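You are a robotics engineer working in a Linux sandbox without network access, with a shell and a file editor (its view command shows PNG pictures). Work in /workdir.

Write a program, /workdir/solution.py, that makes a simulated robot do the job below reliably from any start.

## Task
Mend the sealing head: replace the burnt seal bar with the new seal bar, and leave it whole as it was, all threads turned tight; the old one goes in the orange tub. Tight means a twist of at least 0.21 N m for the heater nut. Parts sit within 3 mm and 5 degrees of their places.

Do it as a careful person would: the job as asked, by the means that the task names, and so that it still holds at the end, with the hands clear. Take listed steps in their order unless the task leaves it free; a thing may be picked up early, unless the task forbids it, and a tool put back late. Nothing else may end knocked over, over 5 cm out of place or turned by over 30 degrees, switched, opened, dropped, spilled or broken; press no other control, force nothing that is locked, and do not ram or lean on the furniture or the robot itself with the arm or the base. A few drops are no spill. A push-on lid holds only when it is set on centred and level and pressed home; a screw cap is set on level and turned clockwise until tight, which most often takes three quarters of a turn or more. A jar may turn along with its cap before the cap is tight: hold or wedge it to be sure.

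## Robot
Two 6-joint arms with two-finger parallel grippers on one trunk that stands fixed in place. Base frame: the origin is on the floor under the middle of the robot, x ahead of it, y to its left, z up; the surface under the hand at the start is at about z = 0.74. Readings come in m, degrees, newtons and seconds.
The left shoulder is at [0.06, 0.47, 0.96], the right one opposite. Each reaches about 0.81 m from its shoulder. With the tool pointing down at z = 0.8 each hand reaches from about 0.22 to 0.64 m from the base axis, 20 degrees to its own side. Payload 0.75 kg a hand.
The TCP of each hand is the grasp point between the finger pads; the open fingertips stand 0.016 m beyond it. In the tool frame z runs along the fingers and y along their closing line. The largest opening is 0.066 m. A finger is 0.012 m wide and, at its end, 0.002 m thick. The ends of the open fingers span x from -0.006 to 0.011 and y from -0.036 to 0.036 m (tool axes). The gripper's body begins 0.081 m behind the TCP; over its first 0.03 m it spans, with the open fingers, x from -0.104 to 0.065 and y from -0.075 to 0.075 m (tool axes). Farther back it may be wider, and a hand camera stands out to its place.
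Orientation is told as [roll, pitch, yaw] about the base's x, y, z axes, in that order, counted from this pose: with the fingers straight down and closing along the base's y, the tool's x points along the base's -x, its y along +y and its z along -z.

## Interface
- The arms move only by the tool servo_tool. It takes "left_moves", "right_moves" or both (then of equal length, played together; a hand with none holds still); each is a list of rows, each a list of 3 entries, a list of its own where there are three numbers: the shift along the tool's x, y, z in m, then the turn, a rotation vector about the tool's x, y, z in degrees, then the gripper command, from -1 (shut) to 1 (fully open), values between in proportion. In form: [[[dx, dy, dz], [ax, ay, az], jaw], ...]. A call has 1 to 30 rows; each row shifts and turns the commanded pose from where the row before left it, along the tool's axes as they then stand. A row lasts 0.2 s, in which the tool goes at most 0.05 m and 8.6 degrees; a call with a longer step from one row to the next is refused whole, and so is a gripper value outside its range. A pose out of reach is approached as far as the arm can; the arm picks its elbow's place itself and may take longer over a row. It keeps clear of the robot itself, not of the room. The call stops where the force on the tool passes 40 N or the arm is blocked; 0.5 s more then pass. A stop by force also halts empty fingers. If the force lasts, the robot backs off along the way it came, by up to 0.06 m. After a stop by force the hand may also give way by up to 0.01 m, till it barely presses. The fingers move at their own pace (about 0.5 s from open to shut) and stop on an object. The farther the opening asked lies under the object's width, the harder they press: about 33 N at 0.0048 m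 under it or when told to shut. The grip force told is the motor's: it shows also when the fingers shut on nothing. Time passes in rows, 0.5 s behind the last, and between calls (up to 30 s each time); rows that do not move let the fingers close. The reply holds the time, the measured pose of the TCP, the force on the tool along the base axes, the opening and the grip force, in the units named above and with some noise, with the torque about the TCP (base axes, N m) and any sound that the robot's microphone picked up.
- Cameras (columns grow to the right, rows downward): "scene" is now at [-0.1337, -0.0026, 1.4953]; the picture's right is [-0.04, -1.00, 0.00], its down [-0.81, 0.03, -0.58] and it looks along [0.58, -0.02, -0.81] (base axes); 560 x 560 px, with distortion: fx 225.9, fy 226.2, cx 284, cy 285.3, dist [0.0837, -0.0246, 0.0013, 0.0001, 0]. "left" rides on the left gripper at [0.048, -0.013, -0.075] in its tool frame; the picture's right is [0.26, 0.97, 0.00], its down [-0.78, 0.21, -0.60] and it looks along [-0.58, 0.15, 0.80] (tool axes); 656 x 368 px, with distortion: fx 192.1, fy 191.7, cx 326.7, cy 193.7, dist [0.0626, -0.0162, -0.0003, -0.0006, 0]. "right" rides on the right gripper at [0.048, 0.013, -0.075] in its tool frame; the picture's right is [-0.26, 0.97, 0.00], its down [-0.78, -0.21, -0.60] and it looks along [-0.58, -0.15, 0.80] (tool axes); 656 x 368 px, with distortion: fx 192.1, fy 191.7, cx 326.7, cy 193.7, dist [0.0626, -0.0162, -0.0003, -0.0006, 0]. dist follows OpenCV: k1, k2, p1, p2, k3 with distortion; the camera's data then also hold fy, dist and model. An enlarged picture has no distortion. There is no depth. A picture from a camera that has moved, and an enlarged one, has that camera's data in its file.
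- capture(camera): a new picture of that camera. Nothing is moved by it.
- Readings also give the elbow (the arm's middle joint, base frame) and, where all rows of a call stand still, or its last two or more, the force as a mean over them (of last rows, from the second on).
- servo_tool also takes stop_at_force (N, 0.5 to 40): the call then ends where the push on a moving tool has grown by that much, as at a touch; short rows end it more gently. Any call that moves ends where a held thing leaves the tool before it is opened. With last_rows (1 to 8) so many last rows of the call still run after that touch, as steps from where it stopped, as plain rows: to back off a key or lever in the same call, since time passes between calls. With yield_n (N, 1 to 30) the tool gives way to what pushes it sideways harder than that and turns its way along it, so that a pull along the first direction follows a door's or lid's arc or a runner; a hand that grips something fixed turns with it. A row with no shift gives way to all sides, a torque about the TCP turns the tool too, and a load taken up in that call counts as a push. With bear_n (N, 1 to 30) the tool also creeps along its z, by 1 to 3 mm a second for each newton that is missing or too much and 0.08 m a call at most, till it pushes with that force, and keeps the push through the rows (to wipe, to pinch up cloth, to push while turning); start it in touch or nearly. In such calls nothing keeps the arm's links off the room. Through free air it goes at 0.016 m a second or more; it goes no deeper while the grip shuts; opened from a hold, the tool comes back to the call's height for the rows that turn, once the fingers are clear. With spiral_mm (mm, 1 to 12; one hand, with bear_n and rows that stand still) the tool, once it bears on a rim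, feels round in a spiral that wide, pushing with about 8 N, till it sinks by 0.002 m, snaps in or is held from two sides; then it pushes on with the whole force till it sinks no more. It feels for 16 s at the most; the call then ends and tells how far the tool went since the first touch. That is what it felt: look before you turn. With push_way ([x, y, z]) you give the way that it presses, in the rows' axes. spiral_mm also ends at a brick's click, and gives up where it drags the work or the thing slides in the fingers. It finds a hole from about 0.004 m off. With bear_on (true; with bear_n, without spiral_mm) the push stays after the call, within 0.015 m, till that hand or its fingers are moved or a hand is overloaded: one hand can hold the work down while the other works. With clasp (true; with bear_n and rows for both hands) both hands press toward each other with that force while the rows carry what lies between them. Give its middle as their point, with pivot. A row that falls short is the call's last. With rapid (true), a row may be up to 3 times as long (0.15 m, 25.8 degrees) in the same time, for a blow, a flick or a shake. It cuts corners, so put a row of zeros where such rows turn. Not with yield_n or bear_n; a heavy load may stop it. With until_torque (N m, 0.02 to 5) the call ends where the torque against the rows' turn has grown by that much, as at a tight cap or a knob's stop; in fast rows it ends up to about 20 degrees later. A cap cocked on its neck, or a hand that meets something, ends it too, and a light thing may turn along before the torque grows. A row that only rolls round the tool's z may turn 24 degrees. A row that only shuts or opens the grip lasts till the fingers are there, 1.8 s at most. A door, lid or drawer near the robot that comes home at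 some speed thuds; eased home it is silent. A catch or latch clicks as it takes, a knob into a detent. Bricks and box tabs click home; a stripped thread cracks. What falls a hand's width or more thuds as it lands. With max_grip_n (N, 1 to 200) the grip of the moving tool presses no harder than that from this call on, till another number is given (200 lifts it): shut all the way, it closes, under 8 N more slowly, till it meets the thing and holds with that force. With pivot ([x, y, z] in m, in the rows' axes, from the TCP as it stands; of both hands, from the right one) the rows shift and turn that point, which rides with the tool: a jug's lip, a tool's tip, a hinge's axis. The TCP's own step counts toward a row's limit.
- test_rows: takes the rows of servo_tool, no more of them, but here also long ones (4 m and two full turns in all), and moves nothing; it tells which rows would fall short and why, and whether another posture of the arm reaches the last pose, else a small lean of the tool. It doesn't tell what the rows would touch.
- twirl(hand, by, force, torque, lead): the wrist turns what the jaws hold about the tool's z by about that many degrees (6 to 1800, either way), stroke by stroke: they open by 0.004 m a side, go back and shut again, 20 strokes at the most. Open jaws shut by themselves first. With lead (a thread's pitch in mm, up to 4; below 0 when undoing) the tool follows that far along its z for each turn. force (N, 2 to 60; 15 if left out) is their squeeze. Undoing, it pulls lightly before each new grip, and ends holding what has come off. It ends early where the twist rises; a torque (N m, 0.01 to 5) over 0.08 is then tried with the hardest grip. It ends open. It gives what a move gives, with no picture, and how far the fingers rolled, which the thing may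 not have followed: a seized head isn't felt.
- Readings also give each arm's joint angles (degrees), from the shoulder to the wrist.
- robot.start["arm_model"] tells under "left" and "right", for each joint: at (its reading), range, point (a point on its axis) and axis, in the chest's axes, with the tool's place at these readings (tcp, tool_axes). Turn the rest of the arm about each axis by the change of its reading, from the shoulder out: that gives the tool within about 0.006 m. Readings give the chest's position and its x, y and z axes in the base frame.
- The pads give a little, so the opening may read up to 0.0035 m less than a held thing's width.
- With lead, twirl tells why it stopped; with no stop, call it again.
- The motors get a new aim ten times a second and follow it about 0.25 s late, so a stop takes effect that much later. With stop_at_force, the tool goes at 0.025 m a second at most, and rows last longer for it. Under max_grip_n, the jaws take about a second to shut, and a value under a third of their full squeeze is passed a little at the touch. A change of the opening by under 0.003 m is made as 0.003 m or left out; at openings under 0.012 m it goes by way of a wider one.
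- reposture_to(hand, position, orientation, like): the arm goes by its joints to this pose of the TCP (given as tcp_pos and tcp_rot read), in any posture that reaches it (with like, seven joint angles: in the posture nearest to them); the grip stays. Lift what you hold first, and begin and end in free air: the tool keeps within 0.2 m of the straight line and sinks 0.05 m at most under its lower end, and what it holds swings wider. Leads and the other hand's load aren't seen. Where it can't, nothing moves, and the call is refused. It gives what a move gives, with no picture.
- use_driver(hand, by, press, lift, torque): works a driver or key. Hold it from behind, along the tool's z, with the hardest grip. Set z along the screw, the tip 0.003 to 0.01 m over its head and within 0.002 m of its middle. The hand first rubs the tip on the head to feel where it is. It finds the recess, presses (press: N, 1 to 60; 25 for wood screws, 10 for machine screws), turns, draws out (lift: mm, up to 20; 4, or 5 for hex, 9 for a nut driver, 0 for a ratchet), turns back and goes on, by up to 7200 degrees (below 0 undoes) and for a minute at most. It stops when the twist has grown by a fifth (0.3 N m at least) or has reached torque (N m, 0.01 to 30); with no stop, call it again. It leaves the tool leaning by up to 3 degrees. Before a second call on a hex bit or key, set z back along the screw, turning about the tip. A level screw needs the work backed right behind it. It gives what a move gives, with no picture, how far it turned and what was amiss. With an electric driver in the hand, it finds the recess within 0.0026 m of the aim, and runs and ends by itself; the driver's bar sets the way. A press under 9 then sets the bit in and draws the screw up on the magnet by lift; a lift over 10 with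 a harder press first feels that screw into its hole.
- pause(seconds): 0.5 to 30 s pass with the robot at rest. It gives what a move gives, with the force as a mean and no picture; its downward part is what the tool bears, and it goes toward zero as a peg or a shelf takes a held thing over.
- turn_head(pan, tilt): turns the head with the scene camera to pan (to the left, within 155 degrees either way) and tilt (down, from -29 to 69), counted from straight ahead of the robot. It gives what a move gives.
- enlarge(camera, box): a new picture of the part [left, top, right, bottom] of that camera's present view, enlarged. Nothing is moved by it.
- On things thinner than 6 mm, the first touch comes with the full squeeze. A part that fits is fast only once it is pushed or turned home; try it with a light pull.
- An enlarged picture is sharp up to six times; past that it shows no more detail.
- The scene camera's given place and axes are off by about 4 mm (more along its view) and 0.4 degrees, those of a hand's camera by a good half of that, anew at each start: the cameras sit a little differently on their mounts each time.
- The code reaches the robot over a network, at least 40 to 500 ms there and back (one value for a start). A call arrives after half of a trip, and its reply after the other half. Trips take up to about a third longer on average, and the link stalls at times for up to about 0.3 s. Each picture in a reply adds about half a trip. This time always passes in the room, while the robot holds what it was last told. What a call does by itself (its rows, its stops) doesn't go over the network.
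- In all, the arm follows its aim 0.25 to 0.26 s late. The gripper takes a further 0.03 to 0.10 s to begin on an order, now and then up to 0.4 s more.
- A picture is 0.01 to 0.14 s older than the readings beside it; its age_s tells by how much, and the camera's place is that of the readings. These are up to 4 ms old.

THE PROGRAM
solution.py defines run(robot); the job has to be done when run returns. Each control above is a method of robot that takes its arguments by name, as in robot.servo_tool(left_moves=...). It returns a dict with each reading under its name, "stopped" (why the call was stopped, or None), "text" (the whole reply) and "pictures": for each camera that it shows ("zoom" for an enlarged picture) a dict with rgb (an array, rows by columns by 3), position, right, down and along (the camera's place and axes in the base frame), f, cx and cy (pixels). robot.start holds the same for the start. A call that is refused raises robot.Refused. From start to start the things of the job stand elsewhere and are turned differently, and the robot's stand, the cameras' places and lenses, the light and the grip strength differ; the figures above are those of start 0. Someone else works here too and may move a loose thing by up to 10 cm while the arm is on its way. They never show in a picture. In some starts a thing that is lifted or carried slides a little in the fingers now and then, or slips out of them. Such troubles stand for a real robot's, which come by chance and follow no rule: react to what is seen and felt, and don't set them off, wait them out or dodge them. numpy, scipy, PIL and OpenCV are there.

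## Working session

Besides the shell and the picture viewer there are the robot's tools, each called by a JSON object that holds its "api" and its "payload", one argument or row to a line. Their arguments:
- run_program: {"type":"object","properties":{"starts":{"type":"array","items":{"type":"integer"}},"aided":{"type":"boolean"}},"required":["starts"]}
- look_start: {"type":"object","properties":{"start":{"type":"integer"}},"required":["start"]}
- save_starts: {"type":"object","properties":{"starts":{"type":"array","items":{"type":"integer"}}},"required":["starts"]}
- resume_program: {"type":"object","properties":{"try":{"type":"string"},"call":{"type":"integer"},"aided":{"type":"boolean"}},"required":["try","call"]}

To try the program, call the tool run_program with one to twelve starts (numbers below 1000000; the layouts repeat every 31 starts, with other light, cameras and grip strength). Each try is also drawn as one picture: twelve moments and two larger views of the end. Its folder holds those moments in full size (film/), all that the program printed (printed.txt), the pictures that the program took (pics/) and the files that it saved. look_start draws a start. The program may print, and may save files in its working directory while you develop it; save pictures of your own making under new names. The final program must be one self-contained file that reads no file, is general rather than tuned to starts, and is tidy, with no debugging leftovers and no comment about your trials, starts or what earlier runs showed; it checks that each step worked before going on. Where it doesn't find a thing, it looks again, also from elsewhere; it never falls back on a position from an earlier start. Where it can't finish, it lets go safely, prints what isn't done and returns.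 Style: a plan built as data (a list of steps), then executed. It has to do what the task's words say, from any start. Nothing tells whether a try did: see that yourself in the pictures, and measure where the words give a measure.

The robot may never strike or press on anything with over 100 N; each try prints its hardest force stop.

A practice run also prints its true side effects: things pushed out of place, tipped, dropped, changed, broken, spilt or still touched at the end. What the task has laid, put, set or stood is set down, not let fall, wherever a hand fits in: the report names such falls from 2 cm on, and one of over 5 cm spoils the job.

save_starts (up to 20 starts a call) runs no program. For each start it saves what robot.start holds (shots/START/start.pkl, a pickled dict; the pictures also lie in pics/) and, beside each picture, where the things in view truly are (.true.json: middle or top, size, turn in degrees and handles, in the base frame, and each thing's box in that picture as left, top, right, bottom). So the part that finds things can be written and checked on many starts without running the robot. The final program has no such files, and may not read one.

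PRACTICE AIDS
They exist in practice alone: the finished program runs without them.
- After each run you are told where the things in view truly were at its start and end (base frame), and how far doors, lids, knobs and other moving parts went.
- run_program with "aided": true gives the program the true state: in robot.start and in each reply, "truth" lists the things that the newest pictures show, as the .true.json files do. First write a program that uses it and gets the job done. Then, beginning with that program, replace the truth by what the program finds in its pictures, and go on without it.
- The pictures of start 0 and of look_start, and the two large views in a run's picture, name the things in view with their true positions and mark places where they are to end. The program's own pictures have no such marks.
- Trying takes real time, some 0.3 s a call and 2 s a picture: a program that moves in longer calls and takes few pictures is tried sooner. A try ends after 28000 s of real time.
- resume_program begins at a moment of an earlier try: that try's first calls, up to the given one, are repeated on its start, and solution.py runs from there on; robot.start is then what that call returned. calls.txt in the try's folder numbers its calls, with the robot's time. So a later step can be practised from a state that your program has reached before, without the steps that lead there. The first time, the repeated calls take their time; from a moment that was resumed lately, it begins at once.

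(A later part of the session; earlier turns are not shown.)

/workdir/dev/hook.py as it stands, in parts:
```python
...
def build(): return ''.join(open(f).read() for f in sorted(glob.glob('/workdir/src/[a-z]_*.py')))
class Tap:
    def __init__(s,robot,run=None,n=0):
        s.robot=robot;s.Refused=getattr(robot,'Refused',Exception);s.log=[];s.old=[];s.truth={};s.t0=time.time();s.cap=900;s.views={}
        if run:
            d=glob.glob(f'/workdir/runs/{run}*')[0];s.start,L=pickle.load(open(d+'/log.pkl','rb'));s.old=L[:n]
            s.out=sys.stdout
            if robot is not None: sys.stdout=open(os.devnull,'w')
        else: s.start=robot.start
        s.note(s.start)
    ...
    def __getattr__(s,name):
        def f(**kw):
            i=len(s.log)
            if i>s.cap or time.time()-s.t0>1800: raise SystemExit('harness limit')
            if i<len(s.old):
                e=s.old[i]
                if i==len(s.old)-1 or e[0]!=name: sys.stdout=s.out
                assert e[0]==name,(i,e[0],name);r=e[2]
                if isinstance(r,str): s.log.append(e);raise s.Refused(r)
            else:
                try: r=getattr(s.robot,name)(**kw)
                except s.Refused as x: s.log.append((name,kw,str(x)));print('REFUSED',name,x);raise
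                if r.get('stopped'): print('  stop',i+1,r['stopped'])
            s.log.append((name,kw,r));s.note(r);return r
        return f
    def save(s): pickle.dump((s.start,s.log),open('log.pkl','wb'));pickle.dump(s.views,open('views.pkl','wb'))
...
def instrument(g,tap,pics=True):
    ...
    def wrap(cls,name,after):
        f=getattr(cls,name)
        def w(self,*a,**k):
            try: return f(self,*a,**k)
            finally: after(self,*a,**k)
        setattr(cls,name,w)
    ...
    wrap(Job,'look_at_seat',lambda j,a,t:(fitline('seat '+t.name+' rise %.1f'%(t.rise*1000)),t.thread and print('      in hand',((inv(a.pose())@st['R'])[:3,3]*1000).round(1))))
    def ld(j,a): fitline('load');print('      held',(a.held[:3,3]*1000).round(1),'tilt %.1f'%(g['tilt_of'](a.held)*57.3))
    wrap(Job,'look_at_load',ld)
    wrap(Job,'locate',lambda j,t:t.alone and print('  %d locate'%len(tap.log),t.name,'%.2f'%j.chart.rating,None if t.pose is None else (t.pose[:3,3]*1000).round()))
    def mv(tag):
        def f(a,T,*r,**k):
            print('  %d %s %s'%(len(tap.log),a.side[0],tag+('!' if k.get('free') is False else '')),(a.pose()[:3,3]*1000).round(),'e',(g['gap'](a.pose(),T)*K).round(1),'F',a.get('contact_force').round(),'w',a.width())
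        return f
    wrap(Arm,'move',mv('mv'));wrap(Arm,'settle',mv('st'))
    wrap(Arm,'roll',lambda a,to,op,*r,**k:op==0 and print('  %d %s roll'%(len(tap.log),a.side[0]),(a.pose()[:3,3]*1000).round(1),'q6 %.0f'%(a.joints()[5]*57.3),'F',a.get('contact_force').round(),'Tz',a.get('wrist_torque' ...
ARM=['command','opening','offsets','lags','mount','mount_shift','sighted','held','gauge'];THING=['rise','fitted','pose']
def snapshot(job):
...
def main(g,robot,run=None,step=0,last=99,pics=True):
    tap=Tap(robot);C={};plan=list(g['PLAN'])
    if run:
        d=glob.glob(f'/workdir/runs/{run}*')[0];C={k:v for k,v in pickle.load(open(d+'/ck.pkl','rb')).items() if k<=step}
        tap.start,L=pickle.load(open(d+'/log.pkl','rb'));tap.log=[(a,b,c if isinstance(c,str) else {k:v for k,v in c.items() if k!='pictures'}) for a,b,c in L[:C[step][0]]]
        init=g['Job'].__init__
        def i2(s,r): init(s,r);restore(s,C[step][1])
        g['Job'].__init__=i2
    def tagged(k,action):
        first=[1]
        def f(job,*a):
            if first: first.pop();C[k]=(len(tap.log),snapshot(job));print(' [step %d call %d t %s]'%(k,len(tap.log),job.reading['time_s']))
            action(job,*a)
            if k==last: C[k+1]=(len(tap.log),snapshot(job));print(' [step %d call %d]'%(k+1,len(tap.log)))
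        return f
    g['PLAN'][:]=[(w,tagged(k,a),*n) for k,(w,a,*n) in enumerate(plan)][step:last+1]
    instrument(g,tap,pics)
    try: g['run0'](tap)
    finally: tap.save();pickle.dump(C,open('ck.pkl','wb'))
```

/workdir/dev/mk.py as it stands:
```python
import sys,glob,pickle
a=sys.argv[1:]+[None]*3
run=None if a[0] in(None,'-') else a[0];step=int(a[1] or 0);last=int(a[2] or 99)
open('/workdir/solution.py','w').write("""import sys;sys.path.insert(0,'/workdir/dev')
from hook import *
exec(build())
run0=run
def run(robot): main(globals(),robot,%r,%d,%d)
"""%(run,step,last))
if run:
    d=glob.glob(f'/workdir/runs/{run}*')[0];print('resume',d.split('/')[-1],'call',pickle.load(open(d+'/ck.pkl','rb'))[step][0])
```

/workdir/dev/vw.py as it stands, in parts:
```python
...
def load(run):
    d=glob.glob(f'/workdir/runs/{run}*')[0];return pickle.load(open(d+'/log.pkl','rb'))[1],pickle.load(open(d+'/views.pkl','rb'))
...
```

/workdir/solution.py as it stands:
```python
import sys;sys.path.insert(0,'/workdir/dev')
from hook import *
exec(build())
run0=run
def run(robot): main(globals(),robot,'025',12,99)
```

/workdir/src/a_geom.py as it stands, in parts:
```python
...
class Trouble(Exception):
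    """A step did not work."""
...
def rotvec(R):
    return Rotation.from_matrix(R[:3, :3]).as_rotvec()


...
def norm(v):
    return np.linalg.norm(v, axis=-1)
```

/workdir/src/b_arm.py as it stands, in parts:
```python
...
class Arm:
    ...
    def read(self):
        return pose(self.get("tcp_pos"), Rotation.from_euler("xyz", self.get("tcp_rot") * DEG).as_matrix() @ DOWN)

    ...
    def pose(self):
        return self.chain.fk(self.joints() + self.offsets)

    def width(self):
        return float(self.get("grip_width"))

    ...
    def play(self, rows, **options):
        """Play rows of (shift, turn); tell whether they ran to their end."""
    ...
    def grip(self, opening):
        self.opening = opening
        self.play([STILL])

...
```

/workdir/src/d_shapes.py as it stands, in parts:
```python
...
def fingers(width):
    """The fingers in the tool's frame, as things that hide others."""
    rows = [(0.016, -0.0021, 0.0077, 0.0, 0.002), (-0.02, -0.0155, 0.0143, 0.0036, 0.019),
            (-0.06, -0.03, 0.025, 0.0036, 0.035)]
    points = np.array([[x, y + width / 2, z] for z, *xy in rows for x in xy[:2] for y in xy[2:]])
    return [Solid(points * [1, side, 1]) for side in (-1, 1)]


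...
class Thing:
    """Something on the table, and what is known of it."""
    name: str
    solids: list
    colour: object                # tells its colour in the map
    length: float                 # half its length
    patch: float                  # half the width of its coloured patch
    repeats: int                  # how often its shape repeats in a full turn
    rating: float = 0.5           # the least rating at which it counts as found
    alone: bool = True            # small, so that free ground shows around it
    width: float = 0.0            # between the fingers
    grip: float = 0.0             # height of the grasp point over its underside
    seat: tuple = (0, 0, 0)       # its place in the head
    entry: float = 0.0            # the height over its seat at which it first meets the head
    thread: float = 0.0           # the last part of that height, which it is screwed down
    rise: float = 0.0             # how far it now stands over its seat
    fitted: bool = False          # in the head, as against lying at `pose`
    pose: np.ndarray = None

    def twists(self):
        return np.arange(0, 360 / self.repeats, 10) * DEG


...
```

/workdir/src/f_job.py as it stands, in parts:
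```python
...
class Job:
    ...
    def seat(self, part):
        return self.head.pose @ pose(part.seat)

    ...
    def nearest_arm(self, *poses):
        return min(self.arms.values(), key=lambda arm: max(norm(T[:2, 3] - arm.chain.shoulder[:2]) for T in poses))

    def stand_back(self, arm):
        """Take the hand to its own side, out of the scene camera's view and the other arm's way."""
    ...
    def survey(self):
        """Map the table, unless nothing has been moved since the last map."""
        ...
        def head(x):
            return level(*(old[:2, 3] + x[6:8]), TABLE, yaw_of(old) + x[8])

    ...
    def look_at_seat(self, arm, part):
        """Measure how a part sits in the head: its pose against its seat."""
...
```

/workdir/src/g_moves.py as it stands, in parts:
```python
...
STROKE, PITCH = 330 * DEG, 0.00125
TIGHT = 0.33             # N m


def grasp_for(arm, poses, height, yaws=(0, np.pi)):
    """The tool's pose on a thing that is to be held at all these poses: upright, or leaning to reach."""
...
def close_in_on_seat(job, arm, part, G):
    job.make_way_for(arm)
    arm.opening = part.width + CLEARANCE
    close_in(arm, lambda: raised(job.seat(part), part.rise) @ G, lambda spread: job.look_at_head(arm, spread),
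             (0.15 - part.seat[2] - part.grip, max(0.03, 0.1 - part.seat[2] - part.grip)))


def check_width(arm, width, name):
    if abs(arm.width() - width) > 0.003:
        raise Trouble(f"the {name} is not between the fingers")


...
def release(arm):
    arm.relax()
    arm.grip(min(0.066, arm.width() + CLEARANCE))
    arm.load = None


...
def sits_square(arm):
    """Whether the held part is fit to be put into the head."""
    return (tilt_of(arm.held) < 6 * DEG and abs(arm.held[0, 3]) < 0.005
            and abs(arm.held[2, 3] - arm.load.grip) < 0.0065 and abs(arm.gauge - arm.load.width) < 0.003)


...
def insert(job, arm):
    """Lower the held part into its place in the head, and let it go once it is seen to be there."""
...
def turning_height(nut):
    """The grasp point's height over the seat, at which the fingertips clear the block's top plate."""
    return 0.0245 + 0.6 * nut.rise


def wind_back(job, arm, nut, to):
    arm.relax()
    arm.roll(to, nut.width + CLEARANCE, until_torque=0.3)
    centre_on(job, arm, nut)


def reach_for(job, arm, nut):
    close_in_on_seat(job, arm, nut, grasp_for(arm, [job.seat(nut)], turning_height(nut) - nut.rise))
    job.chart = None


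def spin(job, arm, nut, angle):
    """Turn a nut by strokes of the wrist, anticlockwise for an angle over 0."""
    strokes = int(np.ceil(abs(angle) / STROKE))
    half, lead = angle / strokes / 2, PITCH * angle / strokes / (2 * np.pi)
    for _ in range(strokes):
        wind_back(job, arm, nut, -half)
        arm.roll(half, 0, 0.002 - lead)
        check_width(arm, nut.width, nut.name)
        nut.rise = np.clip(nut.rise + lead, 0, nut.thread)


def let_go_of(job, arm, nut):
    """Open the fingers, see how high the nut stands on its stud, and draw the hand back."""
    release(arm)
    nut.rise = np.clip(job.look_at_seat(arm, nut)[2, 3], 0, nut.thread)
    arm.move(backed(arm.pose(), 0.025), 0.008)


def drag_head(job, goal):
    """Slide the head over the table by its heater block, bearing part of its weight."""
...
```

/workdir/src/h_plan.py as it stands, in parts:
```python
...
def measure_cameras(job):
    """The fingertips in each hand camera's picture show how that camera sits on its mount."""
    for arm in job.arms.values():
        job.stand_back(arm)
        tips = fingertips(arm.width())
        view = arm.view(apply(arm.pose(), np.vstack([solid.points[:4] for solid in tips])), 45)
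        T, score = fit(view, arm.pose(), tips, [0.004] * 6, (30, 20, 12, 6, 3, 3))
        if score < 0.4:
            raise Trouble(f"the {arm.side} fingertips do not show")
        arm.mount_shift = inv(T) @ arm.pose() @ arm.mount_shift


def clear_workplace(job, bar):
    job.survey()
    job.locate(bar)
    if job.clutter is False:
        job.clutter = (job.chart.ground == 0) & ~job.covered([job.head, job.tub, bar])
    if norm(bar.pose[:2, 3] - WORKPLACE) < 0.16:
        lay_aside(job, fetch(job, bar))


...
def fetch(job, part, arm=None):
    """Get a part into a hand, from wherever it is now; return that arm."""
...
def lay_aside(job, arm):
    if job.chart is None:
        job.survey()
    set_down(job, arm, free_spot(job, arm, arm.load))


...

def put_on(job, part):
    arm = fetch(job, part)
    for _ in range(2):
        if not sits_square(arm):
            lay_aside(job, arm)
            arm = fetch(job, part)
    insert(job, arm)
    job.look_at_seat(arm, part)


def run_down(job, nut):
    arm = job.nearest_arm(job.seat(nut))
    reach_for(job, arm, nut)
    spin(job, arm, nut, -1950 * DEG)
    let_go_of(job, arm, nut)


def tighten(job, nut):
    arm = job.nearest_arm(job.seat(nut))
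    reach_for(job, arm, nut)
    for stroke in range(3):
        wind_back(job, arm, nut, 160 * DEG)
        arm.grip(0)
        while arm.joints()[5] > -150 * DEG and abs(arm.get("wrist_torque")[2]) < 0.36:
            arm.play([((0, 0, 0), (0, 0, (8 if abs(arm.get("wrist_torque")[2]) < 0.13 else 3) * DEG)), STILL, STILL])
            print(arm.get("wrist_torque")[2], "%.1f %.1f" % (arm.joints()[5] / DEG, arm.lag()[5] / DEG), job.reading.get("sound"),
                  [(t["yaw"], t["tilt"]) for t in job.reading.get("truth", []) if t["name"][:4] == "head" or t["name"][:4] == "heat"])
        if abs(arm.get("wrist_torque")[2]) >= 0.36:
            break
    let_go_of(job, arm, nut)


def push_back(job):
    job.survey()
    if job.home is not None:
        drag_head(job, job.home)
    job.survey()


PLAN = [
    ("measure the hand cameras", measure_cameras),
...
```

View /workdir/runs/027_start0/film.png

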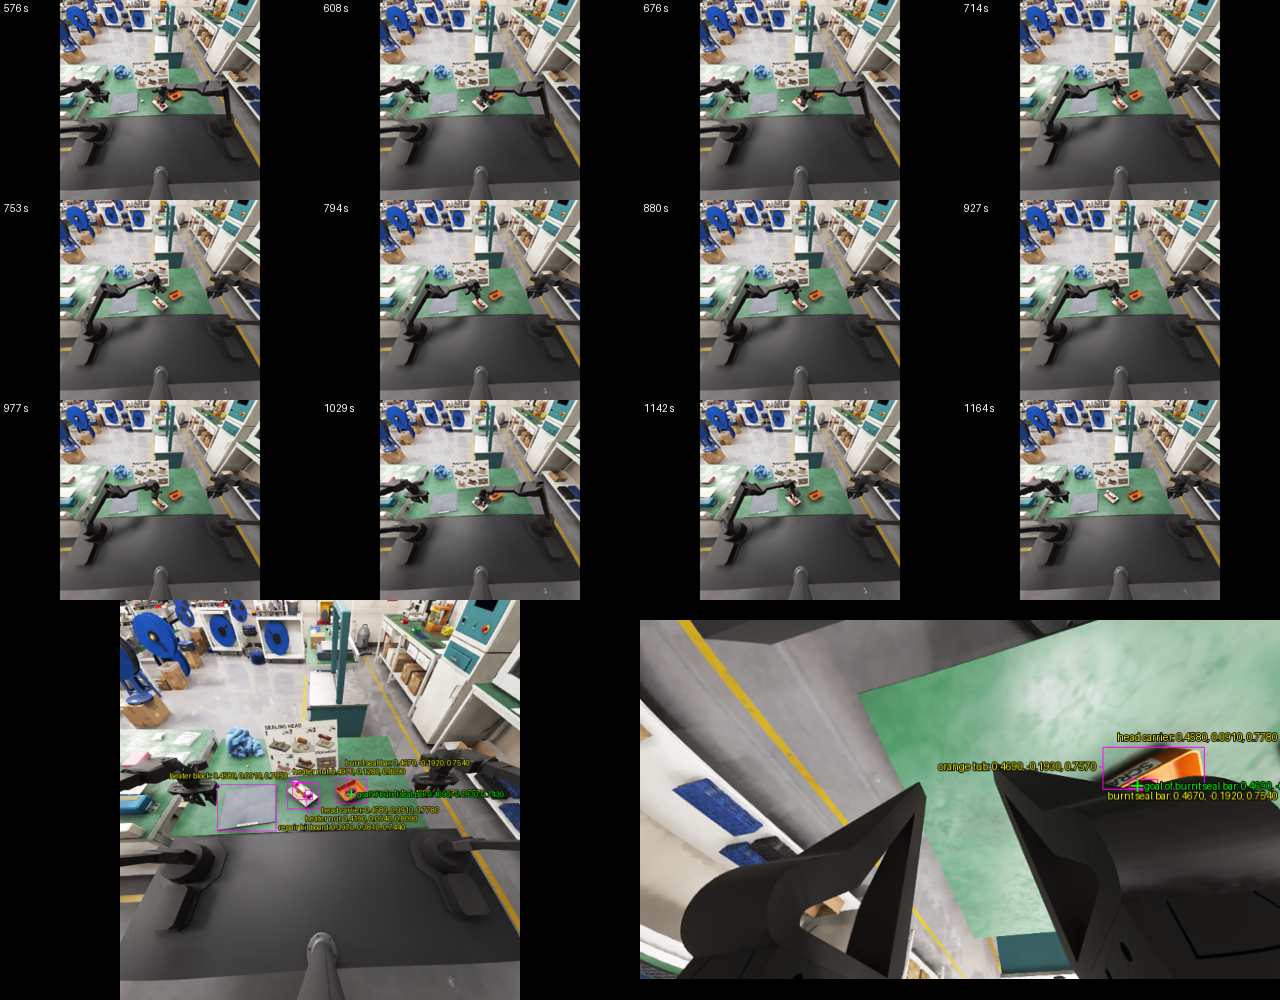

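```bash
cd /workdir && cp -r src /tmp/src_027 && python3 - <<'E'
import re
p='src/h_plan.py';s=open(p).read()
a=s.index('def put_on(job, part):')
s=s[:a]+'''def put_on(job, part):
    arm = fetch(job, part)
    for _ in range(2):
        if not sits_square(arm):
            lay_aside(job, arm)
            arm = fetch(job, part)
    insert(job, arm)
    sits = job.look_at_seat(arm, part)
    if norm(sits[:3, 3] - [0, 0, part.thread]) > 0.003 or norm(rotvec(sits)) > 4 * DEG:
        raise Trouble(f"the {part.name} sits askew")
    part.to_go = RUN_DOWN


def run_down(job, nut):
    """Screw a nut down to just over the block, which would rock on the bar under a single nut."""
    arm = reach_for(job, nut)
    spin(job, arm, nut, -nut.to_go)
    let_go_of(job, arm, nut)
    if nut.rise > 0.004:
        nut.to_go = 2 * np.pi * (nut.rise - 0.002) / PITCH
        raise Trouble(f"the {nut.name} has not come down")


def level_block(job, nut):
    """Turn a nut till the block rocks up against the other one, and back till it lies flat again."""
    arm = reach_for(job, nut)
    twist(job, arm, nut, SNUG)
    spin(job, arm, nut, 110 * DEG)
    let_go_of(job, arm, nut)


def tighten(job, nut):
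    """Turn a nut tight; tell whether it was tight already."""
    arm = reach_for(job, nut)
    angle = twist(job, arm, nut, TIGHT)
    let_go_of(job, arm, nut)
    return angle < 45 * DEG


def try_nuts(job, *nuts):
    if not any(tighten(job, nut) for nut in 2 * nuts):
        raise Trouble("the nuts do not stay tight")


def push_back(job):
    job.survey()
    if job.home is not None:
        drag_head(job, job.home)
        job.survey()
        if norm(job.head.pose[:2, 3] - job.home[:2, 3]) > 0.025:
            raise Trouble("the head is not yet at its place")


PLAN = [
    ("measure the hand cameras", measure_cameras),
    ("clear the workplace", clear_workplace, "new bar"),
    ("draw the head between the arms", draw_near),
    ("undo the left nut", undo, "left nut"),
    ("take off the left nut", take_off, "left nut"),
    ("undo the right nut", undo, "right nut"),
    ("take off the right nut", take_off, "right nut"),
    ("lift off the heater block", take_off, "heater block"),
    ("put the burnt bar in the tub", scrap, "burnt bar"),
    ("lay in the new bar", put_on, "new bar"),
    ("set the heater block back", put_on, "heater block"),
    ("set the right nut on its stud", put_on, "right nut"),
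    ("run the right nut down", run_down, "right nut"),
    ("set the left nut on its stud", put_on, "left nut"),
    ("run the left nut down", run_down, "left nut"),
    ("level the heater block", level_block, "left nut"),
    ("tighten the right nut", tighten, "right nut"),
    ("tighten the left nut", tighten, "left nut"),
    ("try both nuts once more", try_nuts, "right nut", "left nut"),
    ("push the head back to its place", push_back),
]


# ---------------------------------------------------------------- running the plan

def recover(job):
    """After a trouble: note what has slipped out, let go of what was only gripped, and get the hands clear."""
    job.chart = None
    for arm in job.arms.values():
        if arm.load and abs(arm.width() - arm.gauge) > 0.003:
            arm.load = None
        if not arm.load and arm.opening == 0:
            release(arm)
        job.stand_back(arm)


def let_go(job):
    for arm in job.arms.values():
        if arm.load:
            lay_aside(job, arm)
    recover(job)


def attempt(job, action, *things):
    for count in range(4):
        try:
            if count:
                recover(job)
            action(job, *things)
            return True
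        except (Trouble, job.robot.Refused) as trouble:
            print(f"  trouble: {trouble}")
    return False


def run(robot):
    job = Job(robot)
    for number, (words, action, *names) in enumerate(PLAN):
        print(words)
        if not attempt(job, action, *[job.things[name] for name in names]):
            attempt(job, let_go)
            print("Not done:", "; ".join(step[0] for step in PLAN[number:]))
            return
    print("The sealing head is mended.")
'''
s=s.replace('''    job.survey()
    arm = job.nearest_arm(job.seat(nut))
    reach_for(job, arm, nut)
    spin(job, arm, nut, 2 * np.pi''','''    arm = reach_for(job, nut)
    spin(job, arm, nut, 2 * np.pi''')
open(p,'w').write(s)

p='src/g_moves.py';s=open(p).read()
s=s.replace('''TIGHT = 0.33             # N m
''','''RUN_DOWN = 1950 * DEG    # from the top of its thread, a nut surely turns this far before it bears
SNUG, FIRM, TIGHT = 0.15, 0.25, 0.34     # N m, as read with the wrist's own friction
''')
s=s.replace('''def reach_for(job, arm, nut):
    close_in_on_seat(job, arm, nut, grasp_for(arm, [job.seat(nut)], turning_height(nut) - nut.rise))
    job.chart = None
''','''def reach_for(job, nut):
    """Bring the nearer hand round a nut on its stud; return that arm."""
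    if job.troubled:
        job.survey()
    arm = job.nearest_arm(job.seat(nut))
    close_in_on_seat(job, arm, nut, grasp_for(arm, [job.seat(nut)], turning_height(nut) - nut.rise))
    job.chart = None
    return arm
''')
s=s.replace('''        nut.rise = np.clip(nut.rise + lead, 0, nut.thread)

''','''        nut.rise, nut.to_go = np.clip(nut.rise + lead, 0, nut.thread), nut.to_go + 2 * half


def twist(job, arm, nut, torque):
    """Turn a nut clockwise till it resists with this torque, or stays firm under slipping fingers.

    Return the angle that this took.
    """
    felt, angle = [0, 0, 0], 0
    for _ in range(3):
        wind_back(job, arm, nut, STROKE / 2)
        arm.grip(0)
        check_width(arm, nut.width, nut.name)
        end = angle + STROKE - 20 * DEG
        while angle < end:
            step = (16 if max(felt[-2:]) < 0.1 else 5) * DEG
            arm.play([((0, 0, 0), (0, 0, step)), STILL, STILL])
            felt.append(arm.get("wrist_torque")[2])
            angle += step
            if np.mean(felt[-3:]) > torque or np.count_nonzero(np.array(felt) > FIRM) > 15:
                return angle
    raise Trouble(f"the {nut.name} does not get tight")

''')
s=s.replace("    strokes = int(np.ceil(abs(angle) / STROKE))","    strokes = int(abs(angle) / STROKE) + 1")
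open(p,'w').write(s)

p='src/d_shapes.py';s=open(p).read()
s=s.replace('''    fitted: bool = False ''','''    to_go: float = 0.0            # the angle by which it is yet to be run down
    fitted: bool = False ''')
open(p,'w').write(s)

p='src/g_moves.py';s=open(p).read()
s=s.replace('''    if job.troubled:
        job.survey()
''','')
open(p,'w').write(s)
p='src/h_plan.py';s=open(p).read()
s=s.replace('''        job.stand_back(arm)


def let_go(job):''','''        job.stand_back(arm)
    job.survey()


def let_go(job):''')
open(p,'w').write(s)

p='dev/hook.py';s=open(p).read()
s=s.replace("s.cap=900","s.cap=1600").replace("time.time()-s.t0>1800","time.time()-s.t0>5000").replace("THING=['rise','fitted','pose']","THING=['rise','fitted','pose','to_go']")
s=s.replace('''    wrap(Arm,'move',mv('mv'))''','''    tw=g['twist']
    def twist(job,arm,nut,torque):
        n=len(tap.log)
        try: a=tw(job,arm,nut,torque);print('      twist angle %.0f'%(a*57.3));return a
        finally: print('      felt',' '.join('%d'%round(100*r[arm.side+'_wrist_torque'][2]) for nm,kw,r in tap.log[n:] if nm=='servo_tool' and len(kw[arm.side+'_moves'])==3 and kw[arm.side+'_moves'][0][2]==-1),'| grip',arm.get('grasp_force'),[r['sound'] for nm,kw,r in tap.log[n:] if not isinstance(r,str) and r.get('sound')])
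    g['twist']=twist
    wrap(Arm,'move',mv('mv'))''')
s=s.replace('''    try: g['run0'](tap)
    finally: tap.save();pickle.dump(C,open('ck.pkl','wb'))''','''    import io,traceback
    class Tee:
        def __init__(s): s.f=open('trace.txt','w');s.o=sys.stdout;s.buf=''
        def write(s,t):
            s.f.write(t);s.buf+=t
            while '\\n' in s.buf:
                l,s.buf=s.buf.split('\\n',1)
                if l.startswith(('  trouble','Not done','The seal','REFUSED','  stop','EXC','  sound')): s.o.write('%s [%d:%d]\\n'%(l[:150],max(C) if C else 0,len(tap.log)))
        def flush(s): s.f.flush()
    sys.stdout=tee=Tee()
    try: g['run0'](tap)
    except Exception: print('EXC',traceback.format_exc()[-140:].replace('\\n',' '));print(traceback.format_exc())
    finally: sys.stdout=tee.o;tee.f.close();tap.save();pickle.dump(C,open('ck.pkl','wb'));print('calls',len(tap.log),'real %.0f'%(time.time()-tap.t0))''')
s=s.replace('''                if r.get('stopped'): print('  stop',i+1,r['stopped'])''','''                if r.get('stopped'): print('  stop',i+1,r['stopped'])
                if r.get('sound'): print('  sound',i+1,r['sound'])''')
open(p,'w').write(s)
E
grep -n "sound" dev/hook.py | head; python3 - <<'E'
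import pickle
s,L=pickle.load(open('/workdir/runs/027_start0/log.pkl','rb'))
print([k for k in L[-1][2]]); print(L[-1][2]['text'][:1500])
print(set(str(r.get('sound')) for a,b,r in L if not isinstance(r,str)))
E
ls -la runs/027_start0 | head -20; du -sh runs; df -h /workdir | tail -1
```

```text
33:                if r.get('sound'): print('  sound',i+1,r['sound'])
93:        finally: print('      felt',' '.join('%d'%round(100*r[arm.side+'_wrist_torque'][2]) for nm,kw,r in tap.log[n:] if nm=='servo_tool' and len(kw[arm.side+'_moves'])==3 and kw[arm.side+'_moves'][0][2]==-1),'| grip',arm.get('grasp_force'),[r['sound'] for nm,kw,r in tap.log[n:] if not isinstance(r,str) and r.get('sound')])
96:    wrap(Arm,'roll',lambda a,to,op,*r,**k:op==0 and print('  %d %s roll'%(len(tap.log),a.side[0]),(a.pose()[:3,3]*1000).round(1),'q6 %.0f'%(a.joints()[5]*57.3),'F',a.get('contact_force').round(),'Tz',a.get('wrist_torque')[2],'w',a.width(),a.job.reading.get('sound','')))
131:                if l.startswith(('  trouble','Not done','The seal','REFUSED','  stop','EXC','  sound')): s.o.write('%s [%d:%d]\n'%(l[:150],max(C) if C else 0,len(tap.log)))
['stopped', 'text', '3.87 times; it has an f, cx and cy of its own', 'truth', 'pictures']
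3.87 times; it has an f, cx and cy of its own
{'None'}
total 72716
drwxr-xr-x  4 agent agent     4096 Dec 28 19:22 .
drwxr-xr-x 43 agent agent     4096 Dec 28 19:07 ..
-rw-r--r--  1 agent agent    14783 Jan  1  1970 calls.txt
-rw-r--r--  1 agent agent  5266016 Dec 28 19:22 ck.pkl
drwxr-xr-x  2 agent agent     4096 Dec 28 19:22 film
-rw-r--r--  1 agent agent  1263490 Jan  1  1970 film.png
-rw-r--r--  1 agent agent 63657288 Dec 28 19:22 log.pkl
drwxr-xr-x  2 agent agent     4096 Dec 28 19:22 pics
-rw-r--r--  1 agent agent    19179 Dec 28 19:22 printed.txt
-rw-r--r--  1 agent agent      137 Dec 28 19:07 solution.py
-rw-r--r--  1 agent agent    90921 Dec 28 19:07 v300.jpg
-rw-r--r--  1 agent agent    94617 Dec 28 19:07 v302.jpg
-rw-r--r--  1 agent agent    41862 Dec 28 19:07 v308.jpg
-rw-r--r--  1 agent agent    15531 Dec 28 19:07 v309.jpg
-rw-r--r--  1 agent agent    42846 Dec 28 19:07 v316.jpg
-rw-r--r--  1 agent agent    16038 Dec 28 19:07 v317.jpg
-rw-r--r--  1 agent agent    40779 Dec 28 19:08 v323.jpg
-rw-r--r--  1 agent agent    15882 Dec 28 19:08 v324.jpg
-rw-r--r--  1 agent agent    43526 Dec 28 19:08 v332.jpg
932M	runs
/dev/vda        252G  2.4G   79G   3% /
```

```bash
cd /workdir && python3 - <<'E'
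import pickle,glob,collections
keys=collections.Counter()
for d in ['024','025','026','027','021','022']:
    s,L=pickle.load(open(glob.glob(f'/workdir/runs/{d}*')[0]+'/log.pkl','rb'))
    for a,b,r in L:
        if isinstance(r,str) or a=='enlarge': continue
        keys.update(k for k in r)
print(keys)
print([r['text'] for a,b,r in L if a=='servo_tool'][-1])
E
ls runs/027_start0/pics | head -5; ls runs/027_start0/pics | wc -l; head -5 runs/027_start0/calls.txt; ls -la --time-style=full-iso runs/017_start1 runs/017_start12 | head -30
```

```text
347_zoom.json
347_zoom.png
349_zoom.json
349_zoom.png
351_zoom.json
158
1 2.2 s servo_tool
2 2.8 s enlarge
3 5.7 s servo_tool
4 6.1 s enlarge
5 6.8 s enlarge
runs/017_start1:
total 7448
drwxr-xr-x  4 agent agent    4096 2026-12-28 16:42:04.166753851 +0000 .
drwxr-xr-x 43 agent agent    4096 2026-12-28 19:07:08.119022967 +0000 ..
-rw-r--r--  1 agent agent     118 1970-01-01 00:00:00.000000000 +0000 calls.txt
drwxr-xr-x  2 agent agent    4096 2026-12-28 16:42:04.146753850 +0000 film
-rw-r--r--  1 agent agent  891493 1970-01-01 00:00:00.000000000 +0000 film.png
-rw-r--r--  1 agent agent 6703399 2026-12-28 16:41:59.730753714 +0000 log.pkl
drwxr-xr-x  2 agent agent    4096 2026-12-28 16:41:59.682252506 +0000 pics
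-rw-r--r--  1 agent agent     149 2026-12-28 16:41:59.722753714 +0000 printed.txt
-rw-r--r--  1 agent agent     469 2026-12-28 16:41:51.513916763 +0000 solution.py

runs/017_start12:
total 7424
drwxr-xr-x  4 agent agent    4096 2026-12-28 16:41:36.174752986 +0000 .
drwxr-xr-x 43 agent agent    4096 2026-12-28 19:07:08.119022967 +0000 ..
-rw-r--r--  1 agent agent     118 1970-01-01 00:00:00.000000000 +0000 calls.txt
drwxr-xr-x  2 agent agent    4096 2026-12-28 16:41:36.170752986 +0000 film
-rw-r--r--  1 agent agent  864909 1970-01-01 00:00:00.000000000 +0000 film.png
-rw-r--r--  1 agent agent 6703339 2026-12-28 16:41:31.627093087 +0000 log.pkl
drwxr-xr-x  2 agent agent    4096 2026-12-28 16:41:31.601960988 +0000 pics
-rw-r--r--  1 agent agent     150 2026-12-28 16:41:31.622752845 +0000 printed.txt
-rw-r--r--  1 agent agent     469 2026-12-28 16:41:21.649448353 +0000 solution.pyTraceback (most recent call last):
  File "<stdin>", line 4, in <module>
FileNotFoundError: [Errno 2] No such file or directory: '/workdir/runs/026_start0/log.pkl'
```

```bash
cd /workdir && python3 - <<'E'
import pickle,glob,collections,os
keys=collections.Counter()
for d in ['024','025','027','021','022']:
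    f=glob.glob(f'/workdir/runs/{d}*')[0]+'/log.pkl'
    if not os.path.exists(f): continue
    s,L=pickle.load(open(f,'rb'))
    for a,b,r in L:
        if isinstance(r,str) or a=='enlarge': continue
        keys.update(k for k in r)
print(keys)
print([r['text'] for a,b,r in L if a=='servo_tool'][-1])
E
for d in runs/017*; do echo $d $(stat -c %y $d/solution.py | cut -c12-19) $(stat -c %y $d/log.pkl | cut -c12-19); done; python3 - <<'E'
import glob,os
fs=sorted(glob.glob('/workdir/runs/027_start0/v*.jpg'))
t0=os.path.getmtime(fs[0])
print([(os.path.basename(f)[1:4],int(os.path.getmtime(f)-t0)) for f in fs if os.path.basename(f)[1].isdigit()][::4])
E
```

```text
Counter({'stopped': 1367, 'text': 1367, 'time_s': 1367, 'left_tcp_pos': 1367, 'left_tcp_rot': 1367, 'left_contact_force': 1367, 'left_wrist_torque': 1367, 'left_grip_width': 1367, 'left_grasp_force': 1367, 'left_joint angles': 1367, 'left_elbow': 1367, 'right_tcp_pos': 1367, 'right_tcp_rot': 1367, 'right_contact_force': 1367, 'right_wrist_torque': 1367, 'right_grip_width': 1367, 'right_grasp_force': 1367, 'right_joint angles': 1367, 'right_elbow': 1367, 'chest position': 1367, 'chest axes': 1367, 'head pan, tilt': 1367, 'truth': 1367, "right joints allow a turn about the tool's z of": 724, 'pictures': 713, "left joints allow a turn about the tool's z of": 643, 'left_mean force': 217, 'right_mean force': 217, 'stopped in row 9 (right hand)': 1})
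time_s: 570.7
left_tcp_pos: [0.2741, 0.444, 0.9479]
left_tcp_rot: [2.9, -0.2, -2.5]
left_contact_force: [0.2, 0.1, -1.2]
left_wrist_torque: [-0.01, 0.0, 0.0]
left_grip_width: 0.0337
left_grasp_force: 0.1
left_joint angles: [9.6, -22.9, 0.0, 134.8, -3.1, 68.4, 8.3]
left_elbow: [-0.0011, 0.4799, 1.2599]
right_tcp_pos: [0.3113, -0.0415, 0.8308]
right_tcp_rot: [-1.4, -1.5, 57.3]
right_contact_force: [-2.7, -9.3, 12.0]
right_wrist_torque: [0.18, -0.17, 0.01]
right_grip_width: 0.0281
right_grasp_force: 33.0
right_joint angles: [60.2, 36.1, 0.0, 81.1, -1.7, 61.5, 3.7]
right_elbow: [0.1719, -0.275, 1.167]
right joints allow a turn about the tool's z of: [170.0, -180.0]
chest position: [-0.0001, -0.0002, 0.9602]
chest axes: [[1.0, 0.0, 0.0001], [0.0, 1.0, 0.0001], [-0.0001, -0.0001, 1.0]]
head pan, tilt: [-2.1, 54.5]
runs/017_start1 16:41:51 16:41:59
runs/017_start10 16:41:21 16:41:31
runs/017_start11 16:41:37 16:41:44
runs/017_start12 16:41:21 16:41:31
runs/017_start2 16:41:50 16:41:58
runs/017_start3 16:41:50 16:41:57
runs/017_start4 16:41:36 16:41:44
runs/017_start5 16:41:21 16:41:30
runs/017_start6 16:41:49 16:41:58
runs/017_start7 16:41:37 16:41:45
runs/017_start8 16:41:35 16:41:42
runs/017_start9 16:41:21 16:41:32
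[('300', 0), ('316', 33), ('332', 75), ('349', 117), ('367', 155), ('378', 182), ('392', 210), ('406', 240), ('418', 258), ('433', 300), ('451', 345), ('467', 382), ('480', 402), ('549', 600), ('561', 620), ('615', 772), ('637', 820), ('661', 883)]
```

```bash
cd /workdir && python3 - <<'E'
import pickle,glob,collections,os
s,L=pickle.load(open('runs/027_start0/log.pkl','rb'))
c=collections.Counter((a,tuple(r.get('pictures',{'-':0}))) for a,b,r in L[298:] if not isinstance(r,str))
print(c)
for i in range(484,490): print(L[i][0],L[i][1],L[i][2]['time_s'],list(L[i][2].get('pictures',{})))
E
ls runs/027_start0/pics | tr '\n' ' ' | cut -c1-600
```

```text
Counter({('servo_tool', ()): 290, ('enlarge', ('zoom',)): 78})
servo_tool {'left_moves': [[[0.0, 0.0, 0.0], [0.0, 0.0, 0.0], -1.0]]} 878.9 []
servo_tool {'left_moves': [[[0.0, 0.0, 0.0], [0.0, 0.0, 8.0], -1.0], [[0.0, 0.0, 0.0], [0.0, 0.0, 0.0], -1.0], [[0.0, 0.0, 0.0], [0.0, 0.0, 0.0], -1.0]]} 880.4 []
servo_tool {'left_moves': [[[0.0, 0.0, 0.0], [0.0, 0.0, 8.0], -1.0], [[0.0, 0.0, 0.0], [0.0, 0.0, 0.0], -1.0], [[0.0, 0.0, 0.0], [0.0, 0.0, 0.0], -1.0]]} 882.1 []
servo_tool {'left_moves': [[[0.0, 0.0, 0.0], [0.0, 0.0, 8.0], -1.0], [[0.0, 0.0, 0.0], [0.0, 0.0, 0.0], -1.0], [[0.0, 0.0, 0.0], [0.0, 0.0, 0.0], -1.0]]} 883.6 []
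servo_tool {'left_moves': [[[0.0, 0.0, 0.0], [0.0, 0.0, 8.0], -1.0], [[0.0, 0.0, 0.0], [0.0, 0.0, 0.0], -1.0], [[0.0, 0.0, 0.0], [0.0, 0.0, 0.0], -1.0]]} 885.2 []
servo_tool {'left_moves': [[[0.0, 0.0, 0.0], [0.0, 0.0, 8.0], -1.0], [[0.0, 0.0, 0.0], [0.0, 0.0, 0.0], -1.0], [[0.0, 0.0, 0.0], [0.0, 0.0, 0.0], -1.0]]} 886.9 []
347_zoom.json 347_zoom.png 349_zoom.json 349_zoom.png 351_zoom.json 351_zoom.png 357_zoom.json 357_zoom.png 358_zoom.json 358_zoom.png 365_zoom.json 365_zoom.png 366_zoom.json 366_zoom.png 373_zoom.json 373_zoom.png 374_zoom.json 374_zoom.png 382_zoom.json 382_zoom.png 383_zoom.json 383_zoom.png 392_zoom.json 392_zoom.png 393_zoom.json 393_zoom.png 400_zoom.json 400_zoom.png 401_zoom.json 401_zoom.png 410_zoom.json 410_zoom.png 411_zoom.json 411_zoom.png 415_zoom.json 415_zoom.png 416_zoom.json 416_zoom.png 417_zoom.json 417_zoom.png 419_zoom.json 419_zoom.png 421_zoom.json 421_zoom.png 426_zo
```

```bash
cd /workdir && python3 - <<'E'
p='src/g_moves.py';s=open(p).read()
s=s.replace('''            step = (16 if max(felt[-2:]) < 0.1 else 5) * DEG
            arm.play([((0, 0, 0), (0, 0, step)), STILL, STILL])''','''            step = (20 if max(felt[-2:]) < 0.11 else 6) * DEG
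            arm.play([((0, 0, 0), (0, 0, step))])''').replace("> FIRM) > 15","> FIRM) > 12")
open(p,'w').write(s)
p='dev/hook.py';s=open(p).read()
s=s.replace("len(kw[arm.side+'_moves'])==3 and kw[arm.side+'_moves'][0][2]==-1","len(kw[arm.side+'_moves'])==1 and kw[arm.side+'_moves'][0][2]==-1 and kw[arm.side+'_moves'][0][1][2]>0")
s=s.replace("""                if r.get('sound'): print('  sound',i+1,r['sound'])""","""                odd=[k+':'+str(v) for k,v in r.items() if not k.startswith(('left','right','chest','head','stopped','text','time_s','truth','pictures')) and 'times' not in k]
                if odd: print('  sound',i+1,odd)""")
open(p,'w').write(s)
E
python3 dev/mk.py; python3 -c "
import sys;sys.path.insert(0,'dev')
from hook import *
exec(build())"
```

```text
(no output)
```

{"api": "run_program", "payload": {
  "starts": [1,2,17,28],
  "aided": true
}}

```text
start 1: the program ran to its end; ended at 437 s after 317 calls; force stops 0; side effects: none; picture: runs/028_start1/film.png
truly, at the start (base frame, m): head carrier middle [0.401, 0.031, 0.778], turned -50.0 degrees; new seal bar middle [0.34, 0.331, 0.754], turned 146.0 degrees; heater block middle [0.401, 0.031, 0.795], turned -50.0 degrees; heater nut middle [0.367, 0.072, 0.809], turned -50.0 degrees; heater nut middle [0.435, -0.011, 0.809], turned -50.0 degrees; burnt seal bar middle [0.401, 0.031, 0.772], turned -50.0 degrees; orange tub top [0.463, -0.211, 0.743], turned -94.0 degrees; orange tub middle [0.463, -0.211, 0.757], turned -94.0 degrees
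truly, at the end (base frame, m): head carrier middle [0.385, -0.001, 0.778], turned -51.0 degrees; new seal bar middle [0.34, 0.331, 0.754], turned 146.0 degrees; heater block middle [0.361, -0.31, 0.753], turned 123.0 degrees; heater nut middle [0.412, 0.192, 0.749], turned -51.0 degrees; heater nut middle [0.348, -0.189, 0.749], turned 172.0 degrees; burnt seal bar middle [0.385, -0.001, 0.772], turned -51.0 degrees; orange tub top [0.463, -0.211, 0.743], turned -94.0 degrees; repair kit board middle [0.493, 0.396, 0.744], turned -86.0 degrees; orange tub middle [0.463, -0.211, 0.757], turned -94.0 degrees
  trouble: the left nut does not show in its place [3:38]
  trouble: the left nut does not show in its place [3:69]
  trouble: the head is not where it was [8:298]
  trouble: the head is not where it was [8:304]
  trouble: the head is not where it was [8:310]
  trouble: the right arm does not reach there [8:314]
Not done: put the burnt bar in the tub; lay in the new bar; set the heater block back; set the right nut on its stud; run the right nut down; set the  [8:317]
calls 317 real 588

start 2: the program ran to its end; ended at 32 s after 22 calls; force stops 0; side effects: none; picture: runs/028_start2/film.png
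truly, at the start (base frame, m): head carrier middle [0.503, 0.131, 0.778], turned -20.0 degrees; new seal bar middle [0.428, 0.382, 0.758], turned 81.0 degrees; heater block middle [0.503, 0.131, 0.795], turned -20.0 degrees; heater nut middle [0.452, 0.149, 0.809], turned -20.0 degrees; heater nut middle [0.554, 0.112, 0.809], turned -20.0 degrees; orange tub top [0.45, -0.194, 0.743], turned -102.0 degrees; orange tub middle [0.45, -0.194, 0.757], turned -102.0 degrees; repair kit board middle [0.458, 0.424, 0.744], turned -100.0 degrees
truly, at the end (base frame, m): head carrier middle [0.401, -0.004, 0.778], turned -20.0 degrees; new seal bar middle [0.428, 0.382, 0.758], turned 81.0 degrees; heater block middle [0.401, -0.005, 0.795], turned -20.0 degrees; heater nut middle [0.35, 0.014, 0.809], turned -20.0 degrees; heater nut middle [0.452, -0.023, 0.809], turned -20.0 degrees; burnt seal bar middle [0.401, -0.004, 0.772], turned -20.0 degrees; orange tub top [0.45, -0.194, 0.743], turned -102.0 degrees; orange tub middle [0.45, -0.194, 0.757], turned -102.0 degrees; leaflet middle [0.784, 0.099, 0.873], turned -104.0 degrees; repair kit board middle [0.458, 0.424, 0.744], turned -100.0 degrees
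  trouble: the left arm does not reach there [2:22]
  trouble: the left arm does not reach there [2:22]
  trouble: the left arm does not reach there [2:22]
  trouble: the left arm does not reach there [2:22]
  trouble: the left arm does not reach there [2:22]
  trouble: the left arm does not reach there [2:22]
  trouble: the left arm does not reach there [2:22]
  trouble: the left arm does not reach there [2:22]
Not done: draw the head between the arms; undo the left nut; take off the left nut; undo the right nut; take off the right nut; lift off the heater bl [2:22]
calls 22 real 62

start 17: the program ran to its end; ended at 1172 s after 788 calls; force stops 0; side effects: none; picture: runs/028_start17/film.png
truly, at the start (base frame, m): head carrier middle [0.349, -0.087, 0.778], turned -57.0 degrees; new seal bar middle [0.541, 0.017, 0.75], turned 175.0 degrees; heater block middle [0.349, -0.087, 0.795], turned -57.0 degrees; heater nut middle [0.32, -0.042, 0.809], turned -57.0 degrees; heater nut middle [0.379, -0.132, 0.809], turned -57.0 degrees; burnt seal bar middle [0.349, -0.087, 0.772], turned -57.0 degrees; orange tub top [0.468, -0.319, 0.743], turned -111.0 degrees; orange tub middle [0.468, -0.319, 0.757], turned -111.0 degrees; repair kit board middle [0.413, 0.254, 0.744], turned -87.0 degrees; leaflet middle [0.742, -0.026, 0.873], turned -97.0 degrees
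truly, at the end (base frame, m): head carrier middle [0.357, -0.089, 0.778], turned -64.0 degrees; new seal bar middle [0.357, -0.088, 0.772], turned 116.0 degrees; heater block middle [0.357, -0.089, 0.795], turned -65.0 degrees; heater nut middle [0.334, -0.04, 0.809], turned 114.0 degrees; heater nut middle [0.381, -0.137, 0.809], turned -102.0 degrees; burnt seal bar middle [0.468, -0.315, 0.754], turned -110.0 degrees; orange tub top [0.468, -0.319, 0.743], turned -111.0 degrees; repair kit board middle [0.413, 0.254, 0.744], turned -87.0 degrees; orange tub middle [0.468, -0.319, 0.757], turned -111.0 degrees
  trouble: the left nut does not show in its place [3:68]
  trouble: the left nut is stuck in the head [4:81]
  trouble: the left nut does not show in its place [17:702]
The sealing head is mended. [19:788]
calls 788 real 1553

start 28: the program ran to its end; ended at 1118 s after 776 calls; force stops 0; side effects: none; picture: runs/028_start28/film.png
truly, at the start (base frame, m): head carrier middle [0.517, -0.125, 0.778], turned -128.0 degrees; new seal bar middle [0.56, 0.128, 0.75], turned 34.0 degrees; heater block middle [0.517, -0.125, 0.795], turned -128.0 degrees; heater nut middle [0.551, -0.083, 0.809], turned -128.0 degrees; heater nut middle [0.484, -0.167, 0.809], turned -128.0 degrees; burnt seal bar middle [0.517, -0.125, 0.772], turned -128.0 degrees; orange tub top [0.454, -0.329, 0.743], turned -90.0 degrees; orange tub middle [0.454, -0.329, 0.757], turned -90.0 degrees; repair kit board middle [0.465, 0.299, 0.744], turned -80.0 degrees; leaflet middle [0.742, -0.012, 0.873], turned -90.0 degrees
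truly, at the end (base frame, m): head carrier middle [0.516, -0.116, 0.778], turned -123.0 degrees; new seal bar middle [0.516, -0.116, 0.772], turned -122.0 degrees; heater block middle [0.516, -0.117, 0.795], turned -123.0 degrees; heater nut middle [0.545, -0.07, 0.809], turned -151.0 degrees; heater nut middle [0.487, -0.161, 0.809], turned 120.0 degrees; burnt seal bar middle [0.453, -0.327, 0.754], turned -90.0 degrees; orange tub top [0.454, -0.329, 0.743], turned -90.0 degrees; leaflet middle [0.742, -0.012, 0.873], turned -90.0 degrees; orange tub middle [0.454, -0.329, 0.757], turned -90.0 degrees; repair kit board middle [0.465, 0.299, 0.744], turned -80.0 degrees
  trouble: the right nut does not show in its place [12:460]
  trouble: the right nut does not show in its place [12:476]
  trouble: the right nut does not show in its place [18:726]
  trouble: the right arm does not reach there [19:776]
  trouble: the right arm does not reach there [19:776]
  trouble: the right arm does not reach there [19:776]
  trouble: the right arm does not reach there [19:776]
  trouble: the right arm does not reach there [19:776]
  trouble: the right arm does not reach there [19:776]
  trouble: the right arm does not reach there [19:776]
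  trouble: the right arm does not reach there [19:776]
Not done: push the head back to its place [19:776]
calls 776 real 1494
```

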